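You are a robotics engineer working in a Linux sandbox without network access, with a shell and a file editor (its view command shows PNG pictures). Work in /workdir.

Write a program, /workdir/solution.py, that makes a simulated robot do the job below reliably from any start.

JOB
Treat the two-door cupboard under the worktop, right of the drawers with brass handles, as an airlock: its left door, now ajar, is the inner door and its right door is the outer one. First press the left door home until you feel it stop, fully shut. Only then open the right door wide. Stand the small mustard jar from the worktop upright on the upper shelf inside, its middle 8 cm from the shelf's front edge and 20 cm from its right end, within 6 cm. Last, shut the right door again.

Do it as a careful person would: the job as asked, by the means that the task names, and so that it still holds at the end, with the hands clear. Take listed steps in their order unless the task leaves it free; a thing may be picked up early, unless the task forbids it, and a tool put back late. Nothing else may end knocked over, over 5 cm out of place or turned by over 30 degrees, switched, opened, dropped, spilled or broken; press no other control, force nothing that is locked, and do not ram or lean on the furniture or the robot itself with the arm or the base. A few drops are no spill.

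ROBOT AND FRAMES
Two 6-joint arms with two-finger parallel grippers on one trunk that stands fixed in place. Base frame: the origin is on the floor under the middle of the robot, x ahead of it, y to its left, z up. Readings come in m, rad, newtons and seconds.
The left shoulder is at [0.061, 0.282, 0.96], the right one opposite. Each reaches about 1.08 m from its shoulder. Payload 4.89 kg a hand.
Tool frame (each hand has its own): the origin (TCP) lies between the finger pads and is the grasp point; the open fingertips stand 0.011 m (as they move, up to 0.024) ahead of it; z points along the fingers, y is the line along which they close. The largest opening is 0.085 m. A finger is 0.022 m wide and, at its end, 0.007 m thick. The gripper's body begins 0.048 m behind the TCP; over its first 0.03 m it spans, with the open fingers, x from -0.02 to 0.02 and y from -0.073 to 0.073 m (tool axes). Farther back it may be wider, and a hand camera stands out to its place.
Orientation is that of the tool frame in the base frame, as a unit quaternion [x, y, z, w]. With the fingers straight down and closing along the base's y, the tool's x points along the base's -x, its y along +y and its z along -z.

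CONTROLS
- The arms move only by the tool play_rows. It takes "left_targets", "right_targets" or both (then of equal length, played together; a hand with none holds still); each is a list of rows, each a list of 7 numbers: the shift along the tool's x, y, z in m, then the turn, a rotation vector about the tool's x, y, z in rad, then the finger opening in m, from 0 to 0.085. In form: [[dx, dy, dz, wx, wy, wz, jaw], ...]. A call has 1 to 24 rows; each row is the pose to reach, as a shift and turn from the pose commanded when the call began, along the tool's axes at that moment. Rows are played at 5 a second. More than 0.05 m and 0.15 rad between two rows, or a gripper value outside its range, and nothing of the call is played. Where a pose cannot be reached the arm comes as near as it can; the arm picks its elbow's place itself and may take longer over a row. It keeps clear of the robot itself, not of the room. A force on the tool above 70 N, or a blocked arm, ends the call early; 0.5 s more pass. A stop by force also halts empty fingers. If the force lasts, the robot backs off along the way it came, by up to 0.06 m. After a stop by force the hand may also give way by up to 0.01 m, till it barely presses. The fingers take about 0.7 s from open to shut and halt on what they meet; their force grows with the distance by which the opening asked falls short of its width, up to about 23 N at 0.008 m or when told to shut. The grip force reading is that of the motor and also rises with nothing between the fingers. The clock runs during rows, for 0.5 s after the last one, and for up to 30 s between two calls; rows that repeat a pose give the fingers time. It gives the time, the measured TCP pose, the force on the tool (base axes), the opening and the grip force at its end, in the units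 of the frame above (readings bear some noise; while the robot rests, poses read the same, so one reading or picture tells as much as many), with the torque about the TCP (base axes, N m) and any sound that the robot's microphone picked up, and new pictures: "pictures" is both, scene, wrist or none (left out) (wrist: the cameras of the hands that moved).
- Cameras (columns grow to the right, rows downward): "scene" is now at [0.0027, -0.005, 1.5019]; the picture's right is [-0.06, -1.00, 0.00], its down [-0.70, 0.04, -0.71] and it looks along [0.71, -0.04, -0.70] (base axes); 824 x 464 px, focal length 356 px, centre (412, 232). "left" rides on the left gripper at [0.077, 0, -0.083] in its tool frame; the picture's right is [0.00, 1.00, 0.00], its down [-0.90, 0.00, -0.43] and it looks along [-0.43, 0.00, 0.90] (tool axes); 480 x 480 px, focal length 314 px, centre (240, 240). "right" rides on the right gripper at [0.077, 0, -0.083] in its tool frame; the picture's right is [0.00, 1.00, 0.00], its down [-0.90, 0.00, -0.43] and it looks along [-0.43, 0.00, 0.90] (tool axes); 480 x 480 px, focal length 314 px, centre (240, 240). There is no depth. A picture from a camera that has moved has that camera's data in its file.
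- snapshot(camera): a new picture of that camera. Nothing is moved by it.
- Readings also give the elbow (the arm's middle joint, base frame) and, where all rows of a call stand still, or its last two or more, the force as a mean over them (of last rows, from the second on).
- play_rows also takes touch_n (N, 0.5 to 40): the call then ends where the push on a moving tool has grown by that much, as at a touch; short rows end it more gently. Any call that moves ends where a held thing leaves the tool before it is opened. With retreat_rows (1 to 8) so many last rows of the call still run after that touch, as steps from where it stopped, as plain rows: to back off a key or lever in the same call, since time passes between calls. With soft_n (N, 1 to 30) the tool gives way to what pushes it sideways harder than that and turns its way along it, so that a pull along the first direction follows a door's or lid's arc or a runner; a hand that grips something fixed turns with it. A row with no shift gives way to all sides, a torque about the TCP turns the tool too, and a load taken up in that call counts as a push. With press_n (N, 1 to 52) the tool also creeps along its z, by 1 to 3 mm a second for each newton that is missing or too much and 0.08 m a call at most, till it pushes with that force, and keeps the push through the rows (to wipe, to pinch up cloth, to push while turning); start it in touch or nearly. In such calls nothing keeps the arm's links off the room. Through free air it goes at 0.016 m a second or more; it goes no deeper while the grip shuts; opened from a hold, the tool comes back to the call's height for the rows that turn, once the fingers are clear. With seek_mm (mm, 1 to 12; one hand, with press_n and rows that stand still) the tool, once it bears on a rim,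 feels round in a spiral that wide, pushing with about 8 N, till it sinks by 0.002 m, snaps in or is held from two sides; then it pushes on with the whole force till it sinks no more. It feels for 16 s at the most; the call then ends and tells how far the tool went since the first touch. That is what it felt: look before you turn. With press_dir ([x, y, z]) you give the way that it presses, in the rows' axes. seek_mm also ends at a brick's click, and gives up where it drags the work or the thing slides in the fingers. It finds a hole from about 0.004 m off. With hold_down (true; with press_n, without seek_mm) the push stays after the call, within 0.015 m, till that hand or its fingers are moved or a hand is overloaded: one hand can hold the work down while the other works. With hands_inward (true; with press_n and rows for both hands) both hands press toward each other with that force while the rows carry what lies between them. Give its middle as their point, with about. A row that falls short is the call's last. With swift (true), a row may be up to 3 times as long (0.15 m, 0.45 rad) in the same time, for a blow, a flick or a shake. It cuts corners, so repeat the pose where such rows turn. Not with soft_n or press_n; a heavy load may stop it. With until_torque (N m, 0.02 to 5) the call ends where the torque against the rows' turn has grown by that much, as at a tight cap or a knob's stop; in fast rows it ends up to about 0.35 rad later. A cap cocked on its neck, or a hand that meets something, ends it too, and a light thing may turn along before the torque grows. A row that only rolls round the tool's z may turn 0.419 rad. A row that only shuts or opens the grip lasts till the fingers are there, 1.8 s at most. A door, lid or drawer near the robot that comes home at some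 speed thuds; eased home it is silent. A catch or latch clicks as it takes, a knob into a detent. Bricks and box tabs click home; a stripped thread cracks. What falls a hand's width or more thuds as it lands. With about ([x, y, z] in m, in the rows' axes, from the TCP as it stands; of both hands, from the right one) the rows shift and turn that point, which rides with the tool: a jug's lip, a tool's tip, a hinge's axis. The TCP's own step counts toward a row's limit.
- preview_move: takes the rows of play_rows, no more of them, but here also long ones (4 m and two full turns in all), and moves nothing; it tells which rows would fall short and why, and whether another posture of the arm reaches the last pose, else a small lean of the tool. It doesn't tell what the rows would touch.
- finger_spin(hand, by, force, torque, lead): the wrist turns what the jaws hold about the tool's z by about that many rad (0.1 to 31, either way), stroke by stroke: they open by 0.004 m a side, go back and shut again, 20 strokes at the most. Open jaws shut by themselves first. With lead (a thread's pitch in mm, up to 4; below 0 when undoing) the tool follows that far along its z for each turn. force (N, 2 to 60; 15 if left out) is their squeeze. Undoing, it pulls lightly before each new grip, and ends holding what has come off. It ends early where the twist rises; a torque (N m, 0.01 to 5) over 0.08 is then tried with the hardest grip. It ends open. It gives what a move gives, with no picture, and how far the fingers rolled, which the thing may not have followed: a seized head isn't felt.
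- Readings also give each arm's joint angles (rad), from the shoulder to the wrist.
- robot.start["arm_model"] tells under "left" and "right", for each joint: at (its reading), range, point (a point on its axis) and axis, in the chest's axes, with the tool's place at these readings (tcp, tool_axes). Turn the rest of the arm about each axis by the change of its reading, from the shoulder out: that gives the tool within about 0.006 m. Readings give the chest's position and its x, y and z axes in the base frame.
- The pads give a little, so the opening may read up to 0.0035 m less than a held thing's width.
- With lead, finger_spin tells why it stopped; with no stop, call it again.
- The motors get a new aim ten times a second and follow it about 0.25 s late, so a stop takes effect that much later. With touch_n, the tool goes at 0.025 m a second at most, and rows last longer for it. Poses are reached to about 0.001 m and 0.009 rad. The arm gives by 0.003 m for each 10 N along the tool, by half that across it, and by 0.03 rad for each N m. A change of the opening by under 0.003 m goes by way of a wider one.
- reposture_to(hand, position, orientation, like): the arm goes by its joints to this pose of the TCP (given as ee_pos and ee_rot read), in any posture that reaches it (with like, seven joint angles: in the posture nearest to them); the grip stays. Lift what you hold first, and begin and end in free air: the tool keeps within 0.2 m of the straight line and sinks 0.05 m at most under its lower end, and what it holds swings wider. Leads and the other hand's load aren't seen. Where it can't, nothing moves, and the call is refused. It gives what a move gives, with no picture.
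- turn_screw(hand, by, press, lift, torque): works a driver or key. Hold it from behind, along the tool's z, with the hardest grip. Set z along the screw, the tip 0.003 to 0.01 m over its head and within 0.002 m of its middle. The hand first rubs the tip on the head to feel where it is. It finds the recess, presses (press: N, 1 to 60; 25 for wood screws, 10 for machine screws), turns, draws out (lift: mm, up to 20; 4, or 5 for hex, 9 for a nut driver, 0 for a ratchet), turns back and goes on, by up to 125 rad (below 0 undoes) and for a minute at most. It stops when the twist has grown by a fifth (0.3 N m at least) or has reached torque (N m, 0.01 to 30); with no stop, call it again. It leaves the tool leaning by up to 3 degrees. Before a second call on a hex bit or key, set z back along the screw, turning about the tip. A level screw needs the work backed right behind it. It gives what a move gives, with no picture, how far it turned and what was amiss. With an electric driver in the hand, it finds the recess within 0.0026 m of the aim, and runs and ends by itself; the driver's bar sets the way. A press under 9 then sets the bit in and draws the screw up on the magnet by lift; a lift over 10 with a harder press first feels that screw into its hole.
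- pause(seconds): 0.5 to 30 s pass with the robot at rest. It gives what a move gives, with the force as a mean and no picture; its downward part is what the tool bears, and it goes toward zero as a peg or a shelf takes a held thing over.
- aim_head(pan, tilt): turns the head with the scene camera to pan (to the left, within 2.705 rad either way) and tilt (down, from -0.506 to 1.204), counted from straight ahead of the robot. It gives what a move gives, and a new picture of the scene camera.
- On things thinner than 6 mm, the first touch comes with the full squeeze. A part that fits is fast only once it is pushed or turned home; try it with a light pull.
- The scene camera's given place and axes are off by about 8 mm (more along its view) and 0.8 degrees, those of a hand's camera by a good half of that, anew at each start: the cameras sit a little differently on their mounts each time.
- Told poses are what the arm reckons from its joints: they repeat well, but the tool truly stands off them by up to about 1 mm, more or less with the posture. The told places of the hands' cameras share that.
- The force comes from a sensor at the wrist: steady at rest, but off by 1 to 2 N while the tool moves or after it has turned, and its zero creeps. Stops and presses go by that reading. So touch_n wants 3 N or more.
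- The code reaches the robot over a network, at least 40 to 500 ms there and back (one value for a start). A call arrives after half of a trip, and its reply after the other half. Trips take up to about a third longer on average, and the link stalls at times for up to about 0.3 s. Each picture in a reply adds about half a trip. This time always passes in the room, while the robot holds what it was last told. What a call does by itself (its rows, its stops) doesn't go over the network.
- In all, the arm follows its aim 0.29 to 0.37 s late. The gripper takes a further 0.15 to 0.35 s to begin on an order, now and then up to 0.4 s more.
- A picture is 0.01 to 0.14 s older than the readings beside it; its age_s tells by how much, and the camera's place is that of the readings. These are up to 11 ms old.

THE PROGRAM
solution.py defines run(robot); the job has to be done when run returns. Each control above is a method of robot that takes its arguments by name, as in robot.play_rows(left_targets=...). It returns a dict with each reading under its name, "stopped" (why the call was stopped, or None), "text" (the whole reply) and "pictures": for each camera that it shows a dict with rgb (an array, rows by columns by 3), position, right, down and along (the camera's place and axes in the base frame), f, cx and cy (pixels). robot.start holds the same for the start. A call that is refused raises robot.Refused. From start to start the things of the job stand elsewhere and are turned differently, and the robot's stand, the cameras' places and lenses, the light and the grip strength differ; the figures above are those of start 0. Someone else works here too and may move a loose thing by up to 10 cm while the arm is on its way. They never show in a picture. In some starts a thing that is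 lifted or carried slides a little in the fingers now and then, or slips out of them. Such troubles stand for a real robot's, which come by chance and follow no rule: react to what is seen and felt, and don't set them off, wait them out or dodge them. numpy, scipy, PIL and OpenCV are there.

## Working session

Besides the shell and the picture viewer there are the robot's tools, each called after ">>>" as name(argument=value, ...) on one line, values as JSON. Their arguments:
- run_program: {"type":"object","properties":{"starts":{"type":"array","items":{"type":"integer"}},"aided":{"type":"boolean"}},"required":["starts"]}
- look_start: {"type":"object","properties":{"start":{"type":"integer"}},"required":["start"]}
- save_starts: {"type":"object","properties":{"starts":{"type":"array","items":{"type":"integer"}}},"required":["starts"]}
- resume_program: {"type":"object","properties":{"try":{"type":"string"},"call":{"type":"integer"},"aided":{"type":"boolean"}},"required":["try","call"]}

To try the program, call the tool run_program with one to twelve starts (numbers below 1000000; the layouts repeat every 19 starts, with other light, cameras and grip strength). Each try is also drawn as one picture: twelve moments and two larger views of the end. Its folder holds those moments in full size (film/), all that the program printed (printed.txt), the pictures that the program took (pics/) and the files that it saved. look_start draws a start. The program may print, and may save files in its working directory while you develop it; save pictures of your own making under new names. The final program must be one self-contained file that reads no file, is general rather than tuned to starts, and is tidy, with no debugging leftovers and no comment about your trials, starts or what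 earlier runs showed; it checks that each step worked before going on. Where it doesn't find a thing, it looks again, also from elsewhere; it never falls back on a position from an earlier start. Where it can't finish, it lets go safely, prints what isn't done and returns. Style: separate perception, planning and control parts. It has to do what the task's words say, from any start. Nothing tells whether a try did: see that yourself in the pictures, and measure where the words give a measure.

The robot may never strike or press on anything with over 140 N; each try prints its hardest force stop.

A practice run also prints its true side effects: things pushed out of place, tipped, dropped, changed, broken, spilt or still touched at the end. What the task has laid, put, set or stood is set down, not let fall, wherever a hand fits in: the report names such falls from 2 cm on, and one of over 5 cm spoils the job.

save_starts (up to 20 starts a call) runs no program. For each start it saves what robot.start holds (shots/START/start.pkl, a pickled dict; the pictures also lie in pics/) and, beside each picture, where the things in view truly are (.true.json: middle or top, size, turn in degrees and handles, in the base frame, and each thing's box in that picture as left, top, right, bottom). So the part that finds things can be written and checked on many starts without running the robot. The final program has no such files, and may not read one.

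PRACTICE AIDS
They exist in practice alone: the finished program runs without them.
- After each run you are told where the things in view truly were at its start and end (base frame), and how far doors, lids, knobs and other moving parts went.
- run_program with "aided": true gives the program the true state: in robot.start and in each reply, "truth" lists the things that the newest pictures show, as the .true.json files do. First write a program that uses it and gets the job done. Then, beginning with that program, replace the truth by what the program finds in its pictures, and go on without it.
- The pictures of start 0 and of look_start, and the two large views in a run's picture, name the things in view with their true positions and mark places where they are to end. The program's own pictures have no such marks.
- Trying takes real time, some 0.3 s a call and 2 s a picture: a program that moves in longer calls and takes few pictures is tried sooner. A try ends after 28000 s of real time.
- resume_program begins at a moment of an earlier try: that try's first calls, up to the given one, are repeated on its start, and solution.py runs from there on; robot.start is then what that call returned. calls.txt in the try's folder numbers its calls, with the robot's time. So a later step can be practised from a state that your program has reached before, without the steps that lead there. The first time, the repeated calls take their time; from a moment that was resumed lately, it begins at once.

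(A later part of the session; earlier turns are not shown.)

```bash
cd /workdir && ls dev runs && cat dev/p0_head.py dev/p1_see.py
```

```text
dev:
coll.py
corr.pkl
data.py
e1.py
e2.py
kin.py
lib.py
p0_head.py
p1_aid.py
p1_see.py
p2_plan.py
p3_ctrl.py
p4_aid.py
s1.py
s2.py
s3.py
s4.py
t1.py
t2.py
t3.py
t4.py

runs:
002_start1
003_start0
004_start0
005_start15
005_start5
005_start8
006_start0
006_start1
006_start10
006_start2
006_start3
006_start4
006_start5
006_start6
006_start7
006_start9
"""Airlock cupboard: shut the left door, open the right one, shelve the mustard jar, shut it again.

The file has five parts: geometry, perception, planning, control and the job itself.
Lengths are in metres, angles in degrees, places in the base frame unless stated otherwise.
"""
from dataclasses import dataclass, replace
from itertools import product

import cv2
import numpy as np
from scipy.optimize import minimize
from scipy.spatial.transform import Rotation


class Setback(Exception):
    """A step did not work out."""


# --------------------------------------------------------------------------------------
# Geometry: the sizes of the furniture and the jar. Where they stand is found by looking.
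# --------------------------------------------------------------------------------------

LEFT, RIGHT = 1, -1
UP = np.array([0.0, 0.0, 1.0])

WORKTOP_Z, WORKTOP_UNDERSIDE_Z, WORKTOP_OVERHANG = 0.9, 0.87, 0.02
DOOR_WIDTH, DOOR_THICKNESS, DOOR_BOTTOM_Z, DOOR_TOP_Z = 0.3985, 0.018, 0.156, 0.866
BAR_FROM_HINGE, BAR_STANDOFF, BAR_THICKNESS, BAR_BOTTOM_Z, BAR_TOP_Z = 0.352, 0.038, 0.012, 0.663, 0.831
SIDE_WALL_THICKNESS, SHELF_THICKNESS = 0.019, 0.018
JAR_RADIUS, JAR_SHOULDER, JAR_HEIGHT, LID_RADIUS, LID_HEIGHT = 0.03, 0.058, 0.0885, 0.0244, 0.012

GOAL_FROM_FRONT, GOAL_FROM_RIGHT_END, GOAL_TOLERANCE = 0.08, 0.20, 0.06


def turn_about_z(angle):
    cos, sin = np.cos(np.radians(angle)), np.sin(np.radians(angle))
    return np.array([[cos, -sin, 0.0], [sin, cos, 0.0], [0.0, 0.0, 1.0]])


def tool_axes(yaw, pitch):
    """Tool frame whose fingers point to `yaw`, `pitch` below level, and close level."""
    cos, sin = np.cos(np.radians(pitch)), np.sin(np.radians(pitch))
    return turn_about_z(yaw) @ np.array([[-sin, 0.0, cos], [0.0, 1.0, 0.0], [-cos, 0.0, -sin]])


@dataclass(frozen=True)
class Pose:
    position: np.ndarray
    axes: np.ndarray

    def shifted(self, shift):
        return Pose(self.position + shift, self.axes)

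    def backed(self, distance):
        return self.shifted(-distance * self.axes[:, 2])

    def at_height(self, z):
        return self.shifted((z - self.position[2]) * UP)


@dataclass(frozen=True)
class Cupboard:
    """Its frame lies on the floor under the doors' meeting edges: x inward, y to the left."""
    x: float
    y: float
    yaw: float
    left_angle: float = 0.0
    right_angle: float = 0.0
    shelf_setback: float = 0.0
    shelf_z: float = 0.0

    def to_base(self, local):
        return np.asarray(local, float) @ turn_about_z(self.yaw).T + (self.x, self.y, 0.0)

    def to_local(self, point):
        return (np.asarray(point, float) - (self.x, self.y, 0.0)) @ turn_about_z(self.yaw)

    def door_angle(self, side):
        return self.left_angle if side == LEFT else self.right_angle

    def swung(self, side, angle):
        return replace(self, **{"left_angle" if side == LEFT else "right_angle": angle})

    def door_heading(self, side):
        """The direction in which one pushes squarely on that door's face."""
        return self.yaw - side * self.door_angle(side)

    def door_frame(self, side):
        """Foot of the hinge, and axes: from the hinge along the door, out of its face, up."""
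        inward, leftward, _ = turn_about_z(self.door_heading(side)).T
        return self.to_base((0.0, side * DOOR_WIDTH, 0.0)), np.array([-side * leftward, -inward, UP])

    def on_door(self, side, point):
        hinge, axes = self.door_frame(side)
        return hinge + np.asarray(point, float) @ axes

    def goal(self):
        """The place on the upper shelf where the jar is to stand."""
        return self.to_base((self.shelf_setback + GOAL_FROM_FRONT,
                             SIDE_WALL_THICKNESS - DOOR_WIDTH + GOAL_FROM_RIGHT_END, self.shelf_z))


# --------------------------------------------------------------------------------------
# Perception: the cupboard and its shelf by their edges, the jar by its lid and its colour.
# --------------------------------------------------------------------------------------

class View:
    """One picture with its camera."""

    def __init__(self, picture, correction=0.0):
        self.position = np.asarray(picture["position"], float) + correction
        self.axes = np.array([picture["right"], picture["down"], picture["along"]], float)
        self.focal, self.centre = picture["f"], np.array([picture["cx"], picture["cy"]]) - 0.5
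        self.size = picture["rgb"].shape[1::-1]
        red, green, blue = cv2.split(cv2.GaussianBlur(np.asarray(picture["rgb"], np.float32), (0, 0), 0.8))
        self.light = np.log((red + green + blue) / 3 + 12.0)
        self.yellow = (np.minimum(red, green) - blue) / (green + blue + 16.0)
        self._edges = {}

    def project(self, points):
        """Pixels of the points; those behind the camera land far outside the picture."""
        local = (points - self.position) @ self.axes.T
        depth = local[..., 2:]
        return np.where(depth > 0.02, self.centre + self.focal * local[..., :2] / np.maximum(depth, 0.02), -1e4)

    def shows(self, points):
        pixels = self.project(points)
        return ((pixels > 0) & (pixels < self.size)).all(axis=-1)

    def sample(self, image, points):
        """The image's values where an array of points (..., 3) appears; zero outside the picture."""
        pixels = self.project(points).reshape(-1, points.shape[-2], 2).astype(np.float32)
        values = [cv2.remap(image, pixels[first:first + 30000], None, cv2.INTER_LINEAR)
                  for first in range(0, len(pixels), 30000)]
        return np.concatenate(values).reshape(points.shape[:-1] + image.shape[2:])

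    def edges(self, blur):
        """Edge directions as doubled angles, so that steps and thin lines of any contrast count alike."""
        if blur not in self._edges:
            gx, gy = cv2.Scharr(self.light, -1, 1, 0) / 32, cv2.Scharr(self.light, -1, 0, 1) / 32
            field = np.dstack([gx * gx - gy * gy, 2 * gx * gy]) / (gx * gx + gy * gy + 0.025 ** 2)[..., None]
            self._edges[blur] = cv2.GaussianBlur(field, (0, 0), blur) * max(1.0, blur / 2.5)
        return self._edges[blur]


def grid(*axes):
    return np.stack(np.meshgrid(*axes, indexing="ij"), axis=-1).reshape(-1, len(axes))


def climb(score, start, steps):
    """The parameters near `start` with the highest score; `steps` gives their scales."""
    steps = np.asarray(steps, float)
    simplex = np.vstack([np.zeros(len(steps)), np.eye(len(steps))])
    result = minimize(lambda shift: -score(*(start + shift * steps)), simplex[0], method="Nelder-Mead",
                      options={"initial_simplex": simplex, "xatol": 0.03, "fatol": 1e-3})
    return start + result.x * steps


def camera_correction(view, tool):
    """How far a hand's camera sits from its told place (tool axes), by the outline of the open pads."""
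    pad = np.array([(-0.011, 0.0425, -0.024), (-0.011, 0.0425, 0.006), (-0.007, 0.0425, 0.011),
                    (0.011, 0.0425, 0.011), (0.011, 0.0495, 0.011), (0.011, 0.0495, 0.006)])
    outward = {0: (0, -1, 0), 2: (0, -1, 0), 3: (0, 0, 1), 4: (0, 1, 0)}
    rim = np.vstack([np.linspace(pad[i], pad[i + 1], 10)[1:-1] * (1, sign, 1) for i in outward for sign in (1, -1)])
    normals = np.vstack([np.tile(way, (8, 1)) * (1, sign, 1) for way in outward.values() for sign in (1, -1)])

    def contrast(shifts, width):
        inside, outside = (view.sample(view.light, tool.position + (rim + way * normals - shifts[:, None]) @ tool.axes.T)
                           for way in (-width, width))
        return np.tanh(outside - inside).mean(axis=1)

    shifts = grid(*[np.arange(-reach, reach, step) for reach, step in ((0.016, 0.002), (0.014, 0.001), (0.024, 0.002))])
    shift = shifts[contrast(shifts, 0.0012).argmax()]
    for width in (0.0008, 0.0004):
        shift = climb(lambda *shift: contrast(np.array([shift]), width)[0], shift, [0.001] * 3)
    return shift, contrast(shift[None], 0.001)[0]


def edge_support(views, segments, blur):
    """How well the pictures bear out each straight edge in an array (..., 2, 3): 0 for none, 1 for full."""
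    share = np.linspace(0.03, 0.97, 14)[:, None]
    span = segments[..., 1:, :] - segments[..., :1, :]
    points = segments[..., :1, :] + share * span
    total = seen = 0.0
    for view in views:
        tx, ty = np.moveaxis(view.project(points + 0.01 * span) - view.project(points), -1, 0)
        cosine, sine = np.moveaxis(view.sample(view.edges(blur), points), -1, 0)
        total += ((cosine * (ty * ty - tx * tx) - sine * 2 * tx * ty) / (tx * tx + ty * ty + 1e-9)).sum(axis=-1)
        seen += view.shows(points).sum(axis=-1)
    return total / np.maximum(seen, len(share) * len(views) / 2)


def worktop_edges(cupboard):
    return cupboard.to_base([[(-WORKTOP_OVERHANG, y, z), (-WORKTOP_OVERHANG, y + 0.4, z)]
                             for z in (WORKTOP_Z, WORKTOP_UNDERSIDE_Z) for y in (-0.6, -0.2, 0.2)])


def door_edges(cupboard, side):
    """Both sides of a door's bar, then the hinge side, free side, bottom and top of its face."""
    bar = [[(along, BAR_STANDOFF, BAR_BOTTOM_Z), (along, BAR_STANDOFF, BAR_TOP_Z)]
           for along in (BAR_FROM_HINGE - BAR_THICKNESS / 2, BAR_FROM_HINGE + BAR_THICKNESS / 2)]
    sides = [[(along, 0, DOOR_BOTTOM_Z), (along, 0, DOOR_TOP_Z)] for along in (0, DOOR_WIDTH)]
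    ends = [[(0, 0, z), (DOOR_WIDTH, 0, z)] for z in (DOOR_BOTTOM_Z, DOOR_TOP_Z)]
    return cupboard.on_door(side, bar + sides + ends)


def cupboard_edges(cupboard):
    return np.vstack([worktop_edges(cupboard), door_edges(cupboard, LEFT), door_edges(cupboard, RIGHT)])


def find_cupboard(views):
    """The pair of doors under the worktop whose left one is ajar, or None."""
    def support(states, edges, blur):
        return edge_support(views, np.array([edges(Cupboard(*state)) for state in states]), blur).mean(axis=1)

    def refined(state):
        for blur in (5, 3):
            state = climb(lambda *state: support([state], cupboard_edges, blur)[0], state, (0.01, 0.01, 1, 2))
        return state

    fronts = grid(np.arange(0.45, 1.1, 0.01), [0.15], np.arange(-20, 21, 2.0))
    found = []
    for x, y, yaw in fronts[np.argsort(-support(fronts, worktop_edges, 5))[:5]]:
        states = [(*Cupboard(x, y, yaw).to_base((0, along, 0))[:2], yaw, ajar)
                  for along, ajar in grid(np.arange(-0.4, 0.4, 0.015), np.arange(8, 48, 4))]
        found.append(refined(np.array(states[support(states, cupboard_edges, 5).argmax()])))
    scores = support(found, cupboard_edges, 3)
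    return Cupboard(*found[scores.argmax()]), scores.max()


def sharpen_cupboard(views, cupboard):
    """The cupboard's sideways place from a close look at its shut doors, or None if they don't show so."""
    def moved(along):
        x, y, _ = cupboard.to_base((0, along, 0))
        return replace(cupboard, x=x, y=y)

    def support(along):
        edges = np.array([door_edges(moved(along), side)[[0, 1, 3]] for side in (LEFT, RIGHT)])
        return edge_support(views, edges, 2).mean(axis=1)

    along = max(np.arange(-0.03, 0.03, 0.0005), key=lambda along: support(along).sum())
    return moved(along), support(along)


def find_shelf(views, cupboard):
    """The cupboard with the front edge of its upper shelf filled in, or None."""
    def support(places, blur):
        edges = [[[(setback, y, z - drop) for y in (-0.35, -0.08)] for drop in (0.0, SHELF_THICKNESS)]
                 for setback, z in places]
        return edge_support(views, cupboard.to_base(edges), blur).mean(axis=1)

    places = grid(np.arange(0.02, 0.12, 0.003), np.arange(0.4, 0.7, 0.003))
    setback, z = climb(lambda *place: support([place], 1.5)[0], places[support(places, 2).argmax()], (0.003, 0.003))
    return replace(cupboard, shelf_setback=setback, shelf_z=z), support([(setback, z)], 1.5)[0]


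class JarSketch:
    """Points on and beside a jar as one camera sees it, for arrays of middles and axes (n, 3)."""

    def __init__(self, view, middles, axes):
        self.view, self.axes = view, np.broadcast_to(axes, middles.shape)[:, None]
        self.feet = middles[:, None] - JAR_HEIGHT / 2 * self.axes
        sight = view.position - self.feet
        level = sight - (sight * self.axes).sum(axis=-1, keepdims=True) * self.axes
        self.distance = np.linalg.norm(level, axis=-1, keepdims=True) + 1e-6
        self.front = level / self.distance
        self.side = np.cross(self.axes, self.front)

    def points(self, heights, radius, bearings):
        """Points at each height above the foot and each bearing from the camera's side."""
        height, bearing = grid(heights, np.radians(bearings)).T[..., None]
        return self.feet + height * self.axes + radius * (np.cos(bearing) * self.front + np.sin(bearing) * self.side)

    def flanks(self, heights, radius):
        """Points on the left and right outline of a cylinder about the jar's axis."""
        height, sign = grid(heights, (-1, 1)).T[..., None]
        lean = np.minimum(radius / self.distance, 0.9)
        return self.feet + height * self.axes + radius * (lean * self.front + sign * np.sqrt(1 - lean ** 2) * self.side)

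    def likeness(self):
        """0 to 1: a lid darker than all round it, over a shoulder yellower than what is beside it."""
        view, lid_z = self.view, [JAR_HEIGHT - LID_HEIGHT / 2]
        lid_points = self.points(lid_z, LID_RADIUS, (-55, -25, 0, 25, 55))
        shoulder_points = self.points((JAR_SHOULDER - 0.004, JAR_SHOULDER), JAR_RADIUS, (-50, -20, 20, 50))
        lid = view.sample(view.light, lid_points).mean(axis=1, keepdims=True)
        around_lid = view.sample(view.light, np.hstack([
            self.flanks(lid_z, LID_RADIUS + 0.008), self.points([JAR_HEIGHT + 0.009], LID_RADIUS, [180])]))
        under_lid = view.sample(view.light, shoulder_points).mean(axis=1, keepdims=True)
        shoulder = view.sample(view.yellow, shoulder_points).mean(axis=1, keepdims=True)
        beside_shoulder = view.sample(view.yellow, self.flanks([JAR_SHOULDER], JAR_RADIUS + 0.01))

        def excess(more, less, scale):
            return np.tanh(np.maximum(more - less, 0) / scale).mean(axis=1)

        return (excess(around_lid, lid, 0.5) * excess(under_lid, lid, 0.3) * excess(shoulder, beside_shoulder, 0.2)
                * view.shows(lid_points).all(axis=1))

    def lid_outline(self, width):
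        """0 to 1: how sharply the picture brightens out of the lid's outline."""
        rim, arc = JAR_HEIGHT - LID_HEIGHT, np.array([-60, -30, 0, 30, 60])

        def outline(growth):
            radius = LID_RADIUS + growth
            return self.view.sample(self.view.light, np.hstack([
                self.flanks(np.linspace(rim + 0.002, JAR_HEIGHT - 0.002, 7), radius),
                self.points([rim - growth], radius, arc), self.points([JAR_HEIGHT + growth], radius, arc + 180)]))

        return np.tanh(outline(width) - outline(-width)).mean(axis=1)


def find_jar(view, places):
    """The foot of the upright jar, near one of the given places on a level surface, or None."""
    middles = places + JAR_HEIGHT / 2 * UP
    likeness = JarSketch(view, middles, UP).likeness()
    middle = middles[likeness.argmax()]
    width = max(1.5 * np.linalg.norm(middle - view.position) / view.focal, 0.001)
    for reach, step in ((0.05, 0.002), (0.005, 0.0003)):
        near = middle + grid(np.arange(-reach, reach, step), np.arange(-reach, reach, step), [0.0])
        sketch = JarSketch(view, near, UP)
        outline, like = sketch.lid_outline(width), sketch.likeness()
        best = (outline + 0.2 * like).argmax()
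        middle = near[best]
    return middle - JAR_HEIGHT / 2 * UP, like[best], outline[best], places[likeness.argmax()], likeness


def worktop_places(cupboard):
    return cupboard.to_base(grid(np.arange(0.0, 0.42, 0.005), np.arange(-0.45, 0.65, 0.005), [WORKTOP_Z]))


def shelf_places(cupboard):
    return cupboard.to_base(grid(np.arange(0.03, 0.35, 0.004), np.arange(-0.37, 0.05, 0.004), [cupboard.shelf_z]))
```

```bash
cd /workdir && cat dev/p2_plan.py dev/p3_ctrl.py dev/p4_aid.py dev/p1_aid.py
```

```text
# --------------------------------------------------------------------------------------
# Planning: tool paths, and the lean of the tool that keeps the whole arm clear.
# --------------------------------------------------------------------------------------

AMPLE_CLEARANCE, LEAST_CLEARANCE = 0.035, 0.005
LEAST_ELBOW_BEND = 0.2
WRIST_TO_TCP = 0.242
ROBOT_TABLE = ((-0.12, -0.57, 0.0), (0.165, 0.57, 0.8))
HEAD_MAST = ((-0.07, -0.04, 0.8), (0.01, 0.04, 1.55))

HANDLE_ANGLE, WIDE_ANGLE, HANDOVER_ANGLE = 42.0, 98.0, 36.0
PUSH_FROM_HINGE, EDGE_FROM_HINGE = 0.25, 0.28
TRANSIT_Z = 1.02
GRASP_HEIGHT, GRASP_PITCH = 0.048, 40.0


class ArmModel:
    """Kinematics of one arm from the robot's own description, and its bulk as a set of balls."""

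    def __init__(self, start, side):
        model = start["arm_model"][side]
        chest, chest_axes = np.array(start["chest position"]), np.array(start["chest axes"])
        self.home = np.array(model["at"])
        self.limits = np.array(model["range"]).T
        self.points = chest + np.array(model["point"]) @ chest_axes
        self.axes = np.array(model["axis"]) @ chest_axes
        self.tool = Pose(chest + np.array(model["tcp"]) @ chest_axes,
                         (np.array(model["tool_axes"]) @ chest_axes).T)

    def forward(self, joints):
        """The tool's pose, and a point on each joint's axis with that axis."""
        turns = Rotation.from_rotvec(self.axes * (joints - self.home)[:, None]).as_matrix()
        turn, shift, points, axes = np.eye(3), np.zeros(3), [], []
        for point, axis, step in zip(self.points, self.axes, turns):
            points.append(turn @ point + shift)
            axes.append(turn @ axis)
            shift = shift + turn @ (point - step @ point)
            turn = turn @ step
        return Pose(turn @ self.tool.position + shift, turn @ self.tool.axes), np.array(points), np.array(axes)

    def inverse(self, pose, joints):
        """Joint angles for the pose, reached smoothly from `joints`; None if out of reach."""
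        for _ in range(40):
            tool, points, axes = self.forward(joints)
            twist = Rotation.from_matrix(pose.axes @ tool.axes.T).as_rotvec()
            error = np.r_[pose.position - tool.position, 0.3 * twist]
            if np.linalg.norm(error) < 3e-4:
                return joints if joints[3] >= LEAST_ELBOW_BEND else None
            jacobian = np.vstack([np.cross(axes, tool.position - points).T, 0.3 * axes.T])
            step = jacobian.T @ np.linalg.solve(jacobian @ jacobian.T + 1e-4 * np.eye(6), error)
            joints = np.clip(joints + step * min(1.0, 0.3 / np.abs(step).max()), *self.limits)
        return None

    def bulk(self, joints):
        """Rows of x, y, z, radius for the base with the upper arm, the forearm, and the wrist."""
        tool, points, _ = self.forward(joints)
        base, shoulder, _, elbow, forearm_end, wrist_bend, _ = points
        across = (shoulder - base) / np.linalg.norm(shoulder - base)
        upper_end = elbow + across * ((shoulder - elbow) @ across)
        wrist = tool.backed(WRIST_TO_TCP).position

        def balls(*links):
            return np.vstack([np.linspace((*a, radius), (*b, radius), 10) for a, b, radius in links])

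        return (balls((base - 0.16 * UP, base, 0.065), (base, shoulder + 0.02 * across, 0.062),
                      (shoulder, upper_end, 0.055)),
                balls((upper_end, elbow, 0.062), (elbow, forearm_end, 0.045)),
                balls((forearm_end - 0.015 * across, wrist_bend, 0.043), (wrist_bend, wrist, 0.043),
                      (tool.backed(WRIST_TO_TCP + 0.02).position, tool.backed(0.09).position, 0.043)))


def box_gap(points, low, high):
    return np.linalg.norm(np.maximum(np.maximum(low - points, points - high), 0.0), axis=1)


def clearance(model, joints, cupboard):
    """The least gap between the arm (without its fingers) and the furniture or the robot."""
    upper, forearm, wrist = model.bulk(joints)
    balls = np.vstack([forearm, wrist])
    centres, local = balls[:, :3], cupboard.to_local(balls[:, :3])
    inside = DOOR_WIDTH - SIDE_WALL_THICKNESS
    furniture = [((-WORKTOP_OVERHANG, -3, WORKTOP_UNDERSIDE_Z), (1, 3, WORKTOP_Z)),
                 ((0, -3, 0), (1, -inside, WORKTOP_Z)), ((0, inside, 0), (1, 3, WORKTOP_Z)),
                 ((cupboard.shelf_setback, -3, 0), (1, 3, cupboard.shelf_z))]
    door = [((0, -DOOR_THICKNESS, DOOR_BOTTOM_Z), (DOOR_WIDTH, 0, DOOR_TOP_Z)),
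            ((BAR_FROM_HINGE - BAR_THICKNESS / 2, 0, BAR_BOTTOM_Z),
             (BAR_FROM_HINGE + BAR_THICKNESS / 2, BAR_STANDOFF + BAR_THICKNESS / 2, BAR_TOP_Z))]
    gaps = [box_gap(centres, *box) for box in (ROBOT_TABLE, HEAD_MAST)]
    gaps += [box_gap(local, *box) for box in furniture]
    for side in (LEFT, RIGHT):
        hinge, axes = cupboard.door_frame(side)
        gaps += [box_gap((centres - hinge) @ axes.T, *box) for box in door]
    own = np.linalg.norm(wrist[:, None, :3] - upper[:, :3], axis=2) - wrist[:, 3:] - upper[:, 3]
    return min((np.min(gaps, axis=0) - balls[:, 3]).min(), own.min())


def choose(model, options, key_moments, purpose):
    """The first option that leaves ample room at all its (pose, cupboard) moments, else the roomiest."""
    best, best_room = None, LEAST_CLEARANCE
    for option in options:
        joints, room = model.home, np.inf
        for pose, cupboard in key_moments(*option):
            joints = model.inverse(pose, joints)
            room = -np.inf if joints is None else min(room, clearance(model, joints, cupboard))
            if room <= best_room:
                break
        if room > best_room:
            best, best_room = option, room
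        if best_room >= AMPLE_CLEARANCE:
            break
    if best is None:
        raise Setback(f"the arm has no clear way to {purpose}")
    print("PLAN", purpose, best, round(best_room, 3))
    return best


def sweep(first, last, step=2.0):
    """Door angles from one to the other in small steps."""
    return np.linspace(first, last, int(abs(last - first) / step) + 2)


def fingertip_lead(axes, heading):
    """How far the shut fingertips stand ahead of the TCP in the given level direction."""
    x, y, z = turn_about_z(heading)[:, 0] @ axes
    return 0.011 * abs(x) + 0.007 * abs(y) + 0.024 * z


def plan_push(model, cupboard, side):
    """A function from door angle and gap to the pose of shut fingertips before that door's face."""
    def pose(angle, gap, z, pitch, skew):
        state = cupboard.swung(side, angle)
        heading = state.door_heading(side)
        axes = tool_axes(heading + skew, pitch)
        return Pose(state.on_door(side, (PUSH_FROM_HINGE, gap + fingertip_lead(axes, heading), z)), axes)

    def key_moments(*lean):
        ajar, shut = cupboard.door_angle(side), cupboard.swung(side, 0.0)
        ready = pose(ajar, 0.04, *lean)
        return [(ready.at_height(TRANSIT_Z), cupboard), (ready.at_height(0.86), cupboard), (ready, cupboard),
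                (pose(ajar / 2, 0.0, *lean), cupboard.swung(side, ajar / 2)),
                (pose(0.0, 0.0, *lean), shut), (pose(0.0, 0.08, *lean), shut)]

    options = [(z, pitch, skew) for skew in (0, 20, -20, 35) for z, pitch in ((0.75, 42), (0.71, 50), (0.68, 57))]
    lean = choose(model, options, key_moments, "push the door")
    return lambda angle, gap=0.0: pose(angle, gap, *lean)


def plan_pull(model, cupboard):
    """A function from the right door's angle to the pose that holds its handle."""
    def pose(angle, z, pitch, skew):
        state = cupboard.swung(RIGHT, angle)
        return Pose(state.on_door(RIGHT, (BAR_FROM_HINGE, BAR_STANDOFF, z)),
                    tool_axes(state.door_heading(RIGHT) + skew, pitch))

    def key_moments(*lean):
        ready = pose(0.0, *lean).backed(0.1)
        pulled = cupboard.swung(RIGHT, HANDLE_ANGLE)
        return ([(ready.at_height(TRANSIT_Z), cupboard), (ready, cupboard)]
                + [(pose(angle, *lean), cupboard.swung(RIGHT, angle)) for angle in sweep(0, HANDLE_ANGLE, 20)]
                + [(pose(HANDLE_ANGLE, *lean).backed(0.06), pulled)])

    options = [(z, pitch, skew) for skew in (0, 10, 20) for z, pitch in ((0.748, 42), (0.738, 48), (0.752, 48))]
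    lean = choose(model, options, key_moments, "pull the handle")
    return lambda angle: pose(angle, *lean)


def edge_pose(cupboard, angle):
    """Fingers straight down astride the right door's top edge, with the door at that angle."""
    state = cupboard.swung(RIGHT, angle)
    return Pose(state.on_door(RIGHT, (EDGE_FROM_HINGE, -DOOR_THICKNESS / 2, DOOR_TOP_Z - 0.018)),
                tool_axes(state.door_heading(RIGHT) - 90.0, 90.0))


def plan_grasp(model, cupboard, foot):
    """The pose that holds the jar standing at `foot` from the front."""
    def pose(skew):
        axes = tool_axes(cupboard.yaw + skew, GRASP_PITCH)
        return Pose(foot + GRASP_HEIGHT * UP, axes).shifted(turn_about_z(cupboard.yaw + skew) @ (-0.003, 0, 0))

    def key_moments(skew):
        return [(pose(skew).backed(0.1), cupboard), (pose(skew), cupboard)]

    return pose(*choose(model, [(0,), (-10,), (10,), (-20,), (-30,)], key_moments, "grasp the jar"))


def plan_shelving(model, cupboard):
    """The poses before the opening, over the goal and on it; a far goal is met a little short."""
    def poses(short, skew):
        axes = tool_axes(cupboard.yaw + skew, GRASP_PITCH)
        inward = turn_about_z(cupboard.yaw)[:, 0]
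        down = Pose(cupboard.goal() + GRASP_HEIGHT * UP - (0.003 + short) * inward, axes)
        over = down.shifted(0.05 * UP)
        return over.shifted((-0.11 - cupboard.to_local(over.position)[0]) * inward), over, down

    def key_moments(*option):
        before, over, down = poses(*option)
        return [(pose, cupboard) for pose in (before.at_height(TRANSIT_Z), before.at_height(0.8), before,
                                              over, down, down.shifted(-0.008 * UP))]

    options = product((0.0, 0.01, 0.02, 0.03), (10, 5, 0, -5, -10))
    return poses(*choose(model, options, key_moments, "reach the shelf"))


# --------------------------------------------------------------------------------------
# Control: one hand's moves, grips and pictures.
# --------------------------------------------------------------------------------------

OPEN, SHUT = 0.085, 0.0
ROWS_PER_CALL, TURN_PER_ROW = 22, 0.11


class Hand:
    def __init__(self, robot, side):
        self.robot, self.side = robot, side
        self.model = ArmModel(robot.start, side)
        self._take(robot.start)
        self.jaw = min(self.opening, OPEN)

    def _take(self, reply):
        self.pose = Pose(np.array(reply[f"{self.side}_ee_pos"]),
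                         Rotation.from_quat(reply[f"{self.side}_ee_rot"]).as_matrix())
        self.opening = reply[f"{self.side}_opening"]
        self.stopped = reply["stopped"]
        self.reply = reply

    def _play(self, poses, **feel):
        here = self.pose
        rows = [[*(here.axes.T @ (pose.position - here.position)).tolist(),
                 *Rotation.from_matrix(here.axes.T @ pose.axes).as_rotvec().tolist(), self.jaw] for pose in poses]
        self._take(self.robot.play_rows(**{f"{self.side}_targets": rows}, **feel))
        r = self.reply; print("  ", self.side[0], r["time"], self.pose.position.round(4), "err", (1000 * (self.pose.position - poses[-1].position)).round(), "F", r[self.side + "_force"], "o", self.opening, r.get("heard", ""), (self.stopped or "")[:150])

    def move(self, way, step=0.04, **feel):
        """Goes through the poses in straight lines. Tells whether it got through unstopped."""
        poses, last = [], self.pose
        for pose in way:
            shift = pose.position - last.position
            turn = Rotation.from_matrix(last.axes.T @ pose.axes).as_rotvec()
            count = int(max(np.linalg.norm(shift) / step, np.linalg.norm(turn) / TURN_PER_ROW)) + 1
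            poses += [Pose(last.position + share * shift, last.axes @ Rotation.from_rotvec(share * turn).as_matrix())
                      for share in np.arange(1, count + 1) / count]
            last = pose
        for first in range(0, len(poses), ROWS_PER_CALL):
            self._play(poses[first:first + ROWS_PER_CALL], **feel)
            if self.stopped:
                return False
        return True

    def distance_to(self, pose):
        return np.linalg.norm(pose.position - self.pose.position)

    def travel(self, *way, jaw=None, step=0.04):
        """A move through free air, which has to arrive."""
        self.jaw = self.jaw if jaw is None else jaw
        if not self.move(way, step) or self.distance_to(way[-1]) > 0.015:
            raise Setback(f"the {self.side} hand did not arrive ({self.stopped or 'out of reach'})")

    def feel_towards(self, *way, force):
        """A slow move that ends at a touch. Tells whether it touched."""
        return not self.move(way, step=0.02, touch_n=force)

    def set_jaw(self, jaw, **feel):
        """Opens or shuts the fingers on the spot and gives the opening that they reach."""
        self.jaw = jaw
        self._play([self.pose] * (6 if feel else 1), **feel)
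        return self.opening

    def look(self):
        return look(self.robot, self.side)

def run(robot):
    try: job(robot)
    except Setback as e: print('NOT DONE',e)
def job(robot):
    left,right=Hand(robot,'left'),Hand(robot,'right')
    rest={left:Pose(np.array([0.44,0.48,1.12]),tool_axes(-20,65)),right:Pose(np.array([0.44,-0.27,1.12]),tool_axes(30,65))}
    for h in rest: h.travel(rest[h])
    robot.aim_head(pan=0.15,tilt=0.8)
    vs=[look(robot,'scene'),left.look(),right.look(),robot.start]
    X,Yh,_=truth(vs,'right crockery cupboard door')['pivot']
    cup=Cupboard(X,Yh+DOOR_WIDTH,0.0,20.0,0.0,0.037,0.52)
    def push(h,cup,side):
        p=plan_push(h.model,cup,side);a=cup.door_angle(side);ready=p(a,0.04)
        h.travel(ready.at_height(TRANSIT_Z),ready,jaw=SHUT)
        print('touch',h.feel_towards(*[p(x) for x in sweep(a,0,5)],p(0,-0.03),force=12))
        print('plane',cup.to_local(h.pose.position)[0]+fingertip_lead(h.pose.axes,cup.yaw))
        h.travel(p(0,0.08),p(0,0.08).at_height(TRANSIT_Z));h.travel(rest[h],jaw=OPEN)
        return cup.swung(side,0.0)
    cup=push(left,cup,LEFT)
    p=plan_pull(right.model,cup);ready=p(0).backed(0.1)
    right.travel(Pose(cup.to_base((-0.2,-0.02,0.9)),tool_axes(cup.yaw+10,55)));right.look()
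    right.travel(ready);right.look()
    right.travel(p(0).backed(0.04),jaw=0.055)
    print('touch',right.feel_towards(p(0),force=8))
    right.set_jaw(SHUT,soft_n=4)
    right.move([p(a) for a in sweep(0,HANDLE_ANGLE)],soft_n=8)
    right.set_jaw(0.05);b=right.pose.backed(0.06);e=edge_pose(cup,HANDLE_ANGLE)
    right.travel(b,b.at_height(0.96))
    right.travel(e.at_height(0.96),e.shifted(0.05*UP),jaw=OPEN)
    print('touch',right.feel_towards(e,force=6))
    right.set_jaw(0.03)
    right.move([edge_pose(cup,a) for a in sweep(HANDLE_ANGLE,WIDE_ANGLE,3)],soft_n=10)
    right.set_jaw(SHUT,soft_n=4);right.set_jaw(OPEN)
    cup=cup.swung(RIGHT,WIDE_ANGLE)
    look(robot,'scene')
    before,over,down=plan_shelving(left.model,cup)
    left.travel(before.at_height(TRANSIT_Z),Pose(before.at_height(0.82).position,tool_axes(cup.yaw-5,68)));left.look()
    left.travel(before);left.look()
    left.travel(before.at_height(TRANSIT_Z))
    def jar(vs):
        t=truth(vs,'mustard jar');print('JAR',t and (t['centre'],t['tilt'],t['foot_top_z']),'rel',t and (1000*(np.array(t['centre'])-left.pose.position)).round())
        if t is None: return None,None
        0;return np.array([*t['centre'][:2],WORKTOP_Z]),t
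    left.travel(rest[left])
    for attempt in range(3):
        foot,t=jar([look(robot,'scene'),left.look()])
        if t['tilt']>10 or t['centre'][2]<0.9: raise Setback('jar down')
        left.travel(Pose(foot+[-0.1,0,0.17],tool_axes(0,68)),jaw=OPEN)
        foot,t=jar([left.look(),look(robot,'scene')])
        for k in range(3):
            g=plan_grasp(left.model,cup,foot)
            left.travel(g.backed(0.09));f2,t=jar([left.look(),look(robot,'scene')])
            if np.linalg.norm(f2-foot)<0.01: break
            foot=f2
        print('touch',left.feel_towards(g,force=5));jar([left.look()])
        o=left.set_jaw(SHUT);left.look()
        try:
            up=g.shifted(0.04*UP);brink=up.shifted([min(0,X+0.03-up.position[0]),0,0])
            for way in ([up],[brink]):
                left.travel(*way,step=0.02);jar([left.look(),look(robot,'scene')])
                if abs(left.opening-o)>0.004: raise Setback('slid')
            left.travel(before.at_height(g.position[2]+0.04),step=0.025)
            jar([left.look(),look(robot,'scene')])
            left.travel(before,over,step=0.025);jar([left.look()])
            break
        except Setback as e:
            print('SLIP',e);jar([left.look(),look(robot,'scene')])
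            if left.opening>0.02: left.feel_towards(left.pose.shifted(-0.05*UP),force=4)
            left.set_jaw(OPEN);left.travel(left.pose.backed(0.08));left.look()
            left.travel(before.at_height(TRANSIT_Z),rest[left])
    print('touch',left.feel_towards(down.shifted(-0.02*UP),force=4));jar([left.look()])
    left.set_jaw(OPEN);left.travel(left.pose.backed(0.09),step=0.02);jar([left.look()])
    left.travel(before,before.at_height(TRANSIT_Z),rest[left]);jar([look(robot,'scene')])
    right.set_jaw(0.03)
    right.move([edge_pose(cup,a) for a in sweep(WIDE_ANGLE,HANDOVER_ANGLE,3)],soft_n=10)
    right.set_jaw(SHUT,soft_n=4);right.set_jaw(0.05);right.travel(right.pose.at_height(TRANSIT_Z))
    cup=push(right,cup.swung(RIGHT,HANDOVER_ANGLE),RIGHT)
    look(robot,'scene');left.look();right.look()
import builtins
def print(*a):
    with open('log.txt','a') as f: builtins.print(*a,file=f)
import json
LOG=[]
def look(robot,camera):
    r=robot.snapshot(camera=camera)
    LOG.append(dict(camera=camera,time=r.get('time'),position=list(map(float,r['pictures'][camera]['position'])),truth=r['truth']))
    json.dump(LOG,open('truth_log.json','w'))
    return r
def truth(rs,name):
    for r in rs:
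        for t in r['truth']:
            if t['name']==name: return t
```

```bash
cd /workdir && cat dev/data.py dev/t1.py dev/t2.py dev/t4.py
```

```text
import glob,json,cv2,numpy as np,pickle,os
exec(open('/workdir/dev/p0_head.py').read().replace('@dataclass','@dataclass'))
exec(open('/workdir/dev/p1_see.py').read())
def pic(f,corr=None):
    p=json.load(open(f[:-4]+'.json'));p['rgb']=cv2.imread(f)[...,::-1];v=View(p);v.name=f;v.rgb=p['rgb']
    if corr is not None and 'scene' not in f: v.position=v.position+tool(v).axes@corr[f.split('_')[-1][:-4]]
    return v
def stand(i):
    for t in json.load(open(f'/workdir/shots/{i%19}/pics/000_scene.true.json'))['things']:
        if t['name'].startswith('right crock'): return t['pivot'][0],t['pivot'][1]+0.3985
def aided(run):
    log=json.load(open(run+'/truth_log.json'));fs=sorted(glob.glob(run+'/pics/*.png'))[4:]
    assert len(fs)==len(log)
    return fs,[{t['name']:t for t in l['truth']} for l in log]
RUNS=sorted(glob.glob('/workdir/runs/00[56]_start*'))
def num(r): return int(r.split('start')[-1])
def draw(v,segs,k=1):
    im=cv2.resize(v.rgb[...,::-1].astype(np.uint8),None,fx=k,fy=k,interpolation=cv2.INTER_CUBIC)
    for s in segs:
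        for p in v.project(np.linspace(s[0],s[1],12)):
            if abs(p).max()<3000: cv2.circle(im,tuple(np.round((p+.5)*k-.5).astype(int)),1,(0,255,0),-1)
    return im

def tool(v):
    a=np.radians(25.5);C=np.array([[0,1,0],[-np.cos(a),0,-np.sin(a)],[-np.sin(a),0,np.cos(a)]]);R=v.axes.T@C
    return Pose(v.position-R@np.array([0.077,0,-0.0833]),R)
from data import *
import time
np.set_printoptions(precision=1,suppress=True,linewidth=200)
CORR={}
for r in RUNS:
    fs,T=aided(r);X,Y=stand(num(r));t=time.time()
    cs=[camera_correction(pic(fs[i]),tool(pic(fs[i]))) for i in (1,9,2,3)]
    corr=dict(left=cs[0][0],right=cs[2][0]);CORR[r]=corr;t1=time.time()
    V=[pic(f,corr) for f in fs[:8]]
    c,s=find_cupboard(V[:3]);t2=time.time()
    c2,s2=sharpen_cupboard([V[3]],replace(c,x=X,left_angle=0))
    c3,s3=find_shelf(V[6:8],c2)
    print(num(r),*[f'{1000*a}{b:.2f}' for a,b in cs[:3]],'| cup',np.array([1000*(c.x-X),1000*(c.y-Y),c.yaw,c.left_angle]),round(s,2),'| y %.1f'%(1000*(c2.y-Y)),s2*100,'| shelf',1000*np.array([c3.shelf_setback,c3.shelf_z]),round(s3,2),'t %.1f %.1f'%((t1-t)/4,t2-t1))
pickle.dump(CORR,open('corr.pkl','wb'))
from data import *
import time
np.set_printoptions(precision=0,suppress=True,linewidth=200)
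CORR=pickle.load(open('corr.pkl','rb'))
for r in RUNS:
    fs,T=aided(r);X,Y=stand(num(r));c=Cupboard(X,Y,0,0,0,0.037,0.52);out=[]
    J=T[0]['mustard jar']['centre']
    for i in (0,9,10,12,-5,-4):
        if i==-5: J=T[i]['mustard jar']['centre']
        v=pic(fs[i],CORR[r]);P=worktop_places(c) if i>=0 else shelf_places(c)
        f,l1,s,p0,L=find_jar(v,P)
        out.append(f'{1000*(f-J)[:2]} {l1:.2f} {s:.2f}'.ljust(22))
    neg=[find_jar(pic(fs[i],CORR[r]),P)[1:3] for i,P in ((-4,worktop_places(c)),(-3,worktop_places(c)),(-2,worktop_places(c)),(-1,worktop_places(c)),(5,shelf_places(c)),(6,shelf_places(c)),(7,shelf_places(c)))]
    print('%2d'%num(r),*out,'neg %.2f %.2f'%max(neg,key=lambda x:x[0]*x[1]))
from data import *
import data
np.set_printoptions(precision=0,suppress=True,linewidth=220)
CORR=pickle.load(open('corr.pkl','rb'))
D=[]
for r in RUNS:
    fs,T=aided(r);J=T[0]['mustard jar']['centre']
    for k,i in enumerate((10,12,-5,9)):
        D.append((k,pic(fs[i],CORR[r]),np.array(T[i]['mustard jar']['centre'] if i==-5 else J)+[0,0,JAR_HEIGHT/2-0.043]))
def outline(sk,width,lr,rim,far,lin,foot):
    arc=np.array([-60,-30,0,30,60]);v=sk.view;img=np.exp(v.light) if lin else v.light
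    def o(g):
        P=[sk.flanks(np.linspace(rim+0.002,JAR_HEIGHT-0.002,7),lr+g),sk.points([rim-g],lr+g,arc)]
        if far: P.append(sk.points([JAR_HEIGHT+g],lr+g,arc+180))
        return v.sample(img,np.hstack(P))
    d=o(width)-o(-width)
    return (np.sign(d)*np.sqrt(np.abs(d))/8 if lin else np.tanh(d)).mean(axis=1)
for lin,far,px,lr in [(0,1,1.5,.0244),(0,0,1.5,.0244),(0,0,1,.0244),(1,0,1,.0244),(1,0,1.5,.0244),(1,1,1,.0244),(1,0,1,.0247),(1,0,.7,.0247)]:
    E=[[],[],[],[]]
    for k,v,m in D:
        w=px*np.linalg.norm(m-v.position)/v.focal
        near=m+grid(np.arange(-.025,.025,.0005),np.arange(-.02,.02,.0005) if k==3 else np.arange(-.008,.008,.0003),[0.]);sk=JarSketch(v,near,UP)
        E[k].append(1000*(near[outline(sk,w,lr,.0765,far,lin,0).argmax()]-m)[0])
    print(lin,far,px,lr,*[f'{np.mean(e):5.1f}±{np.std(e):4.1f} max {np.abs(e).max():4.1f} |' for e in E])
```

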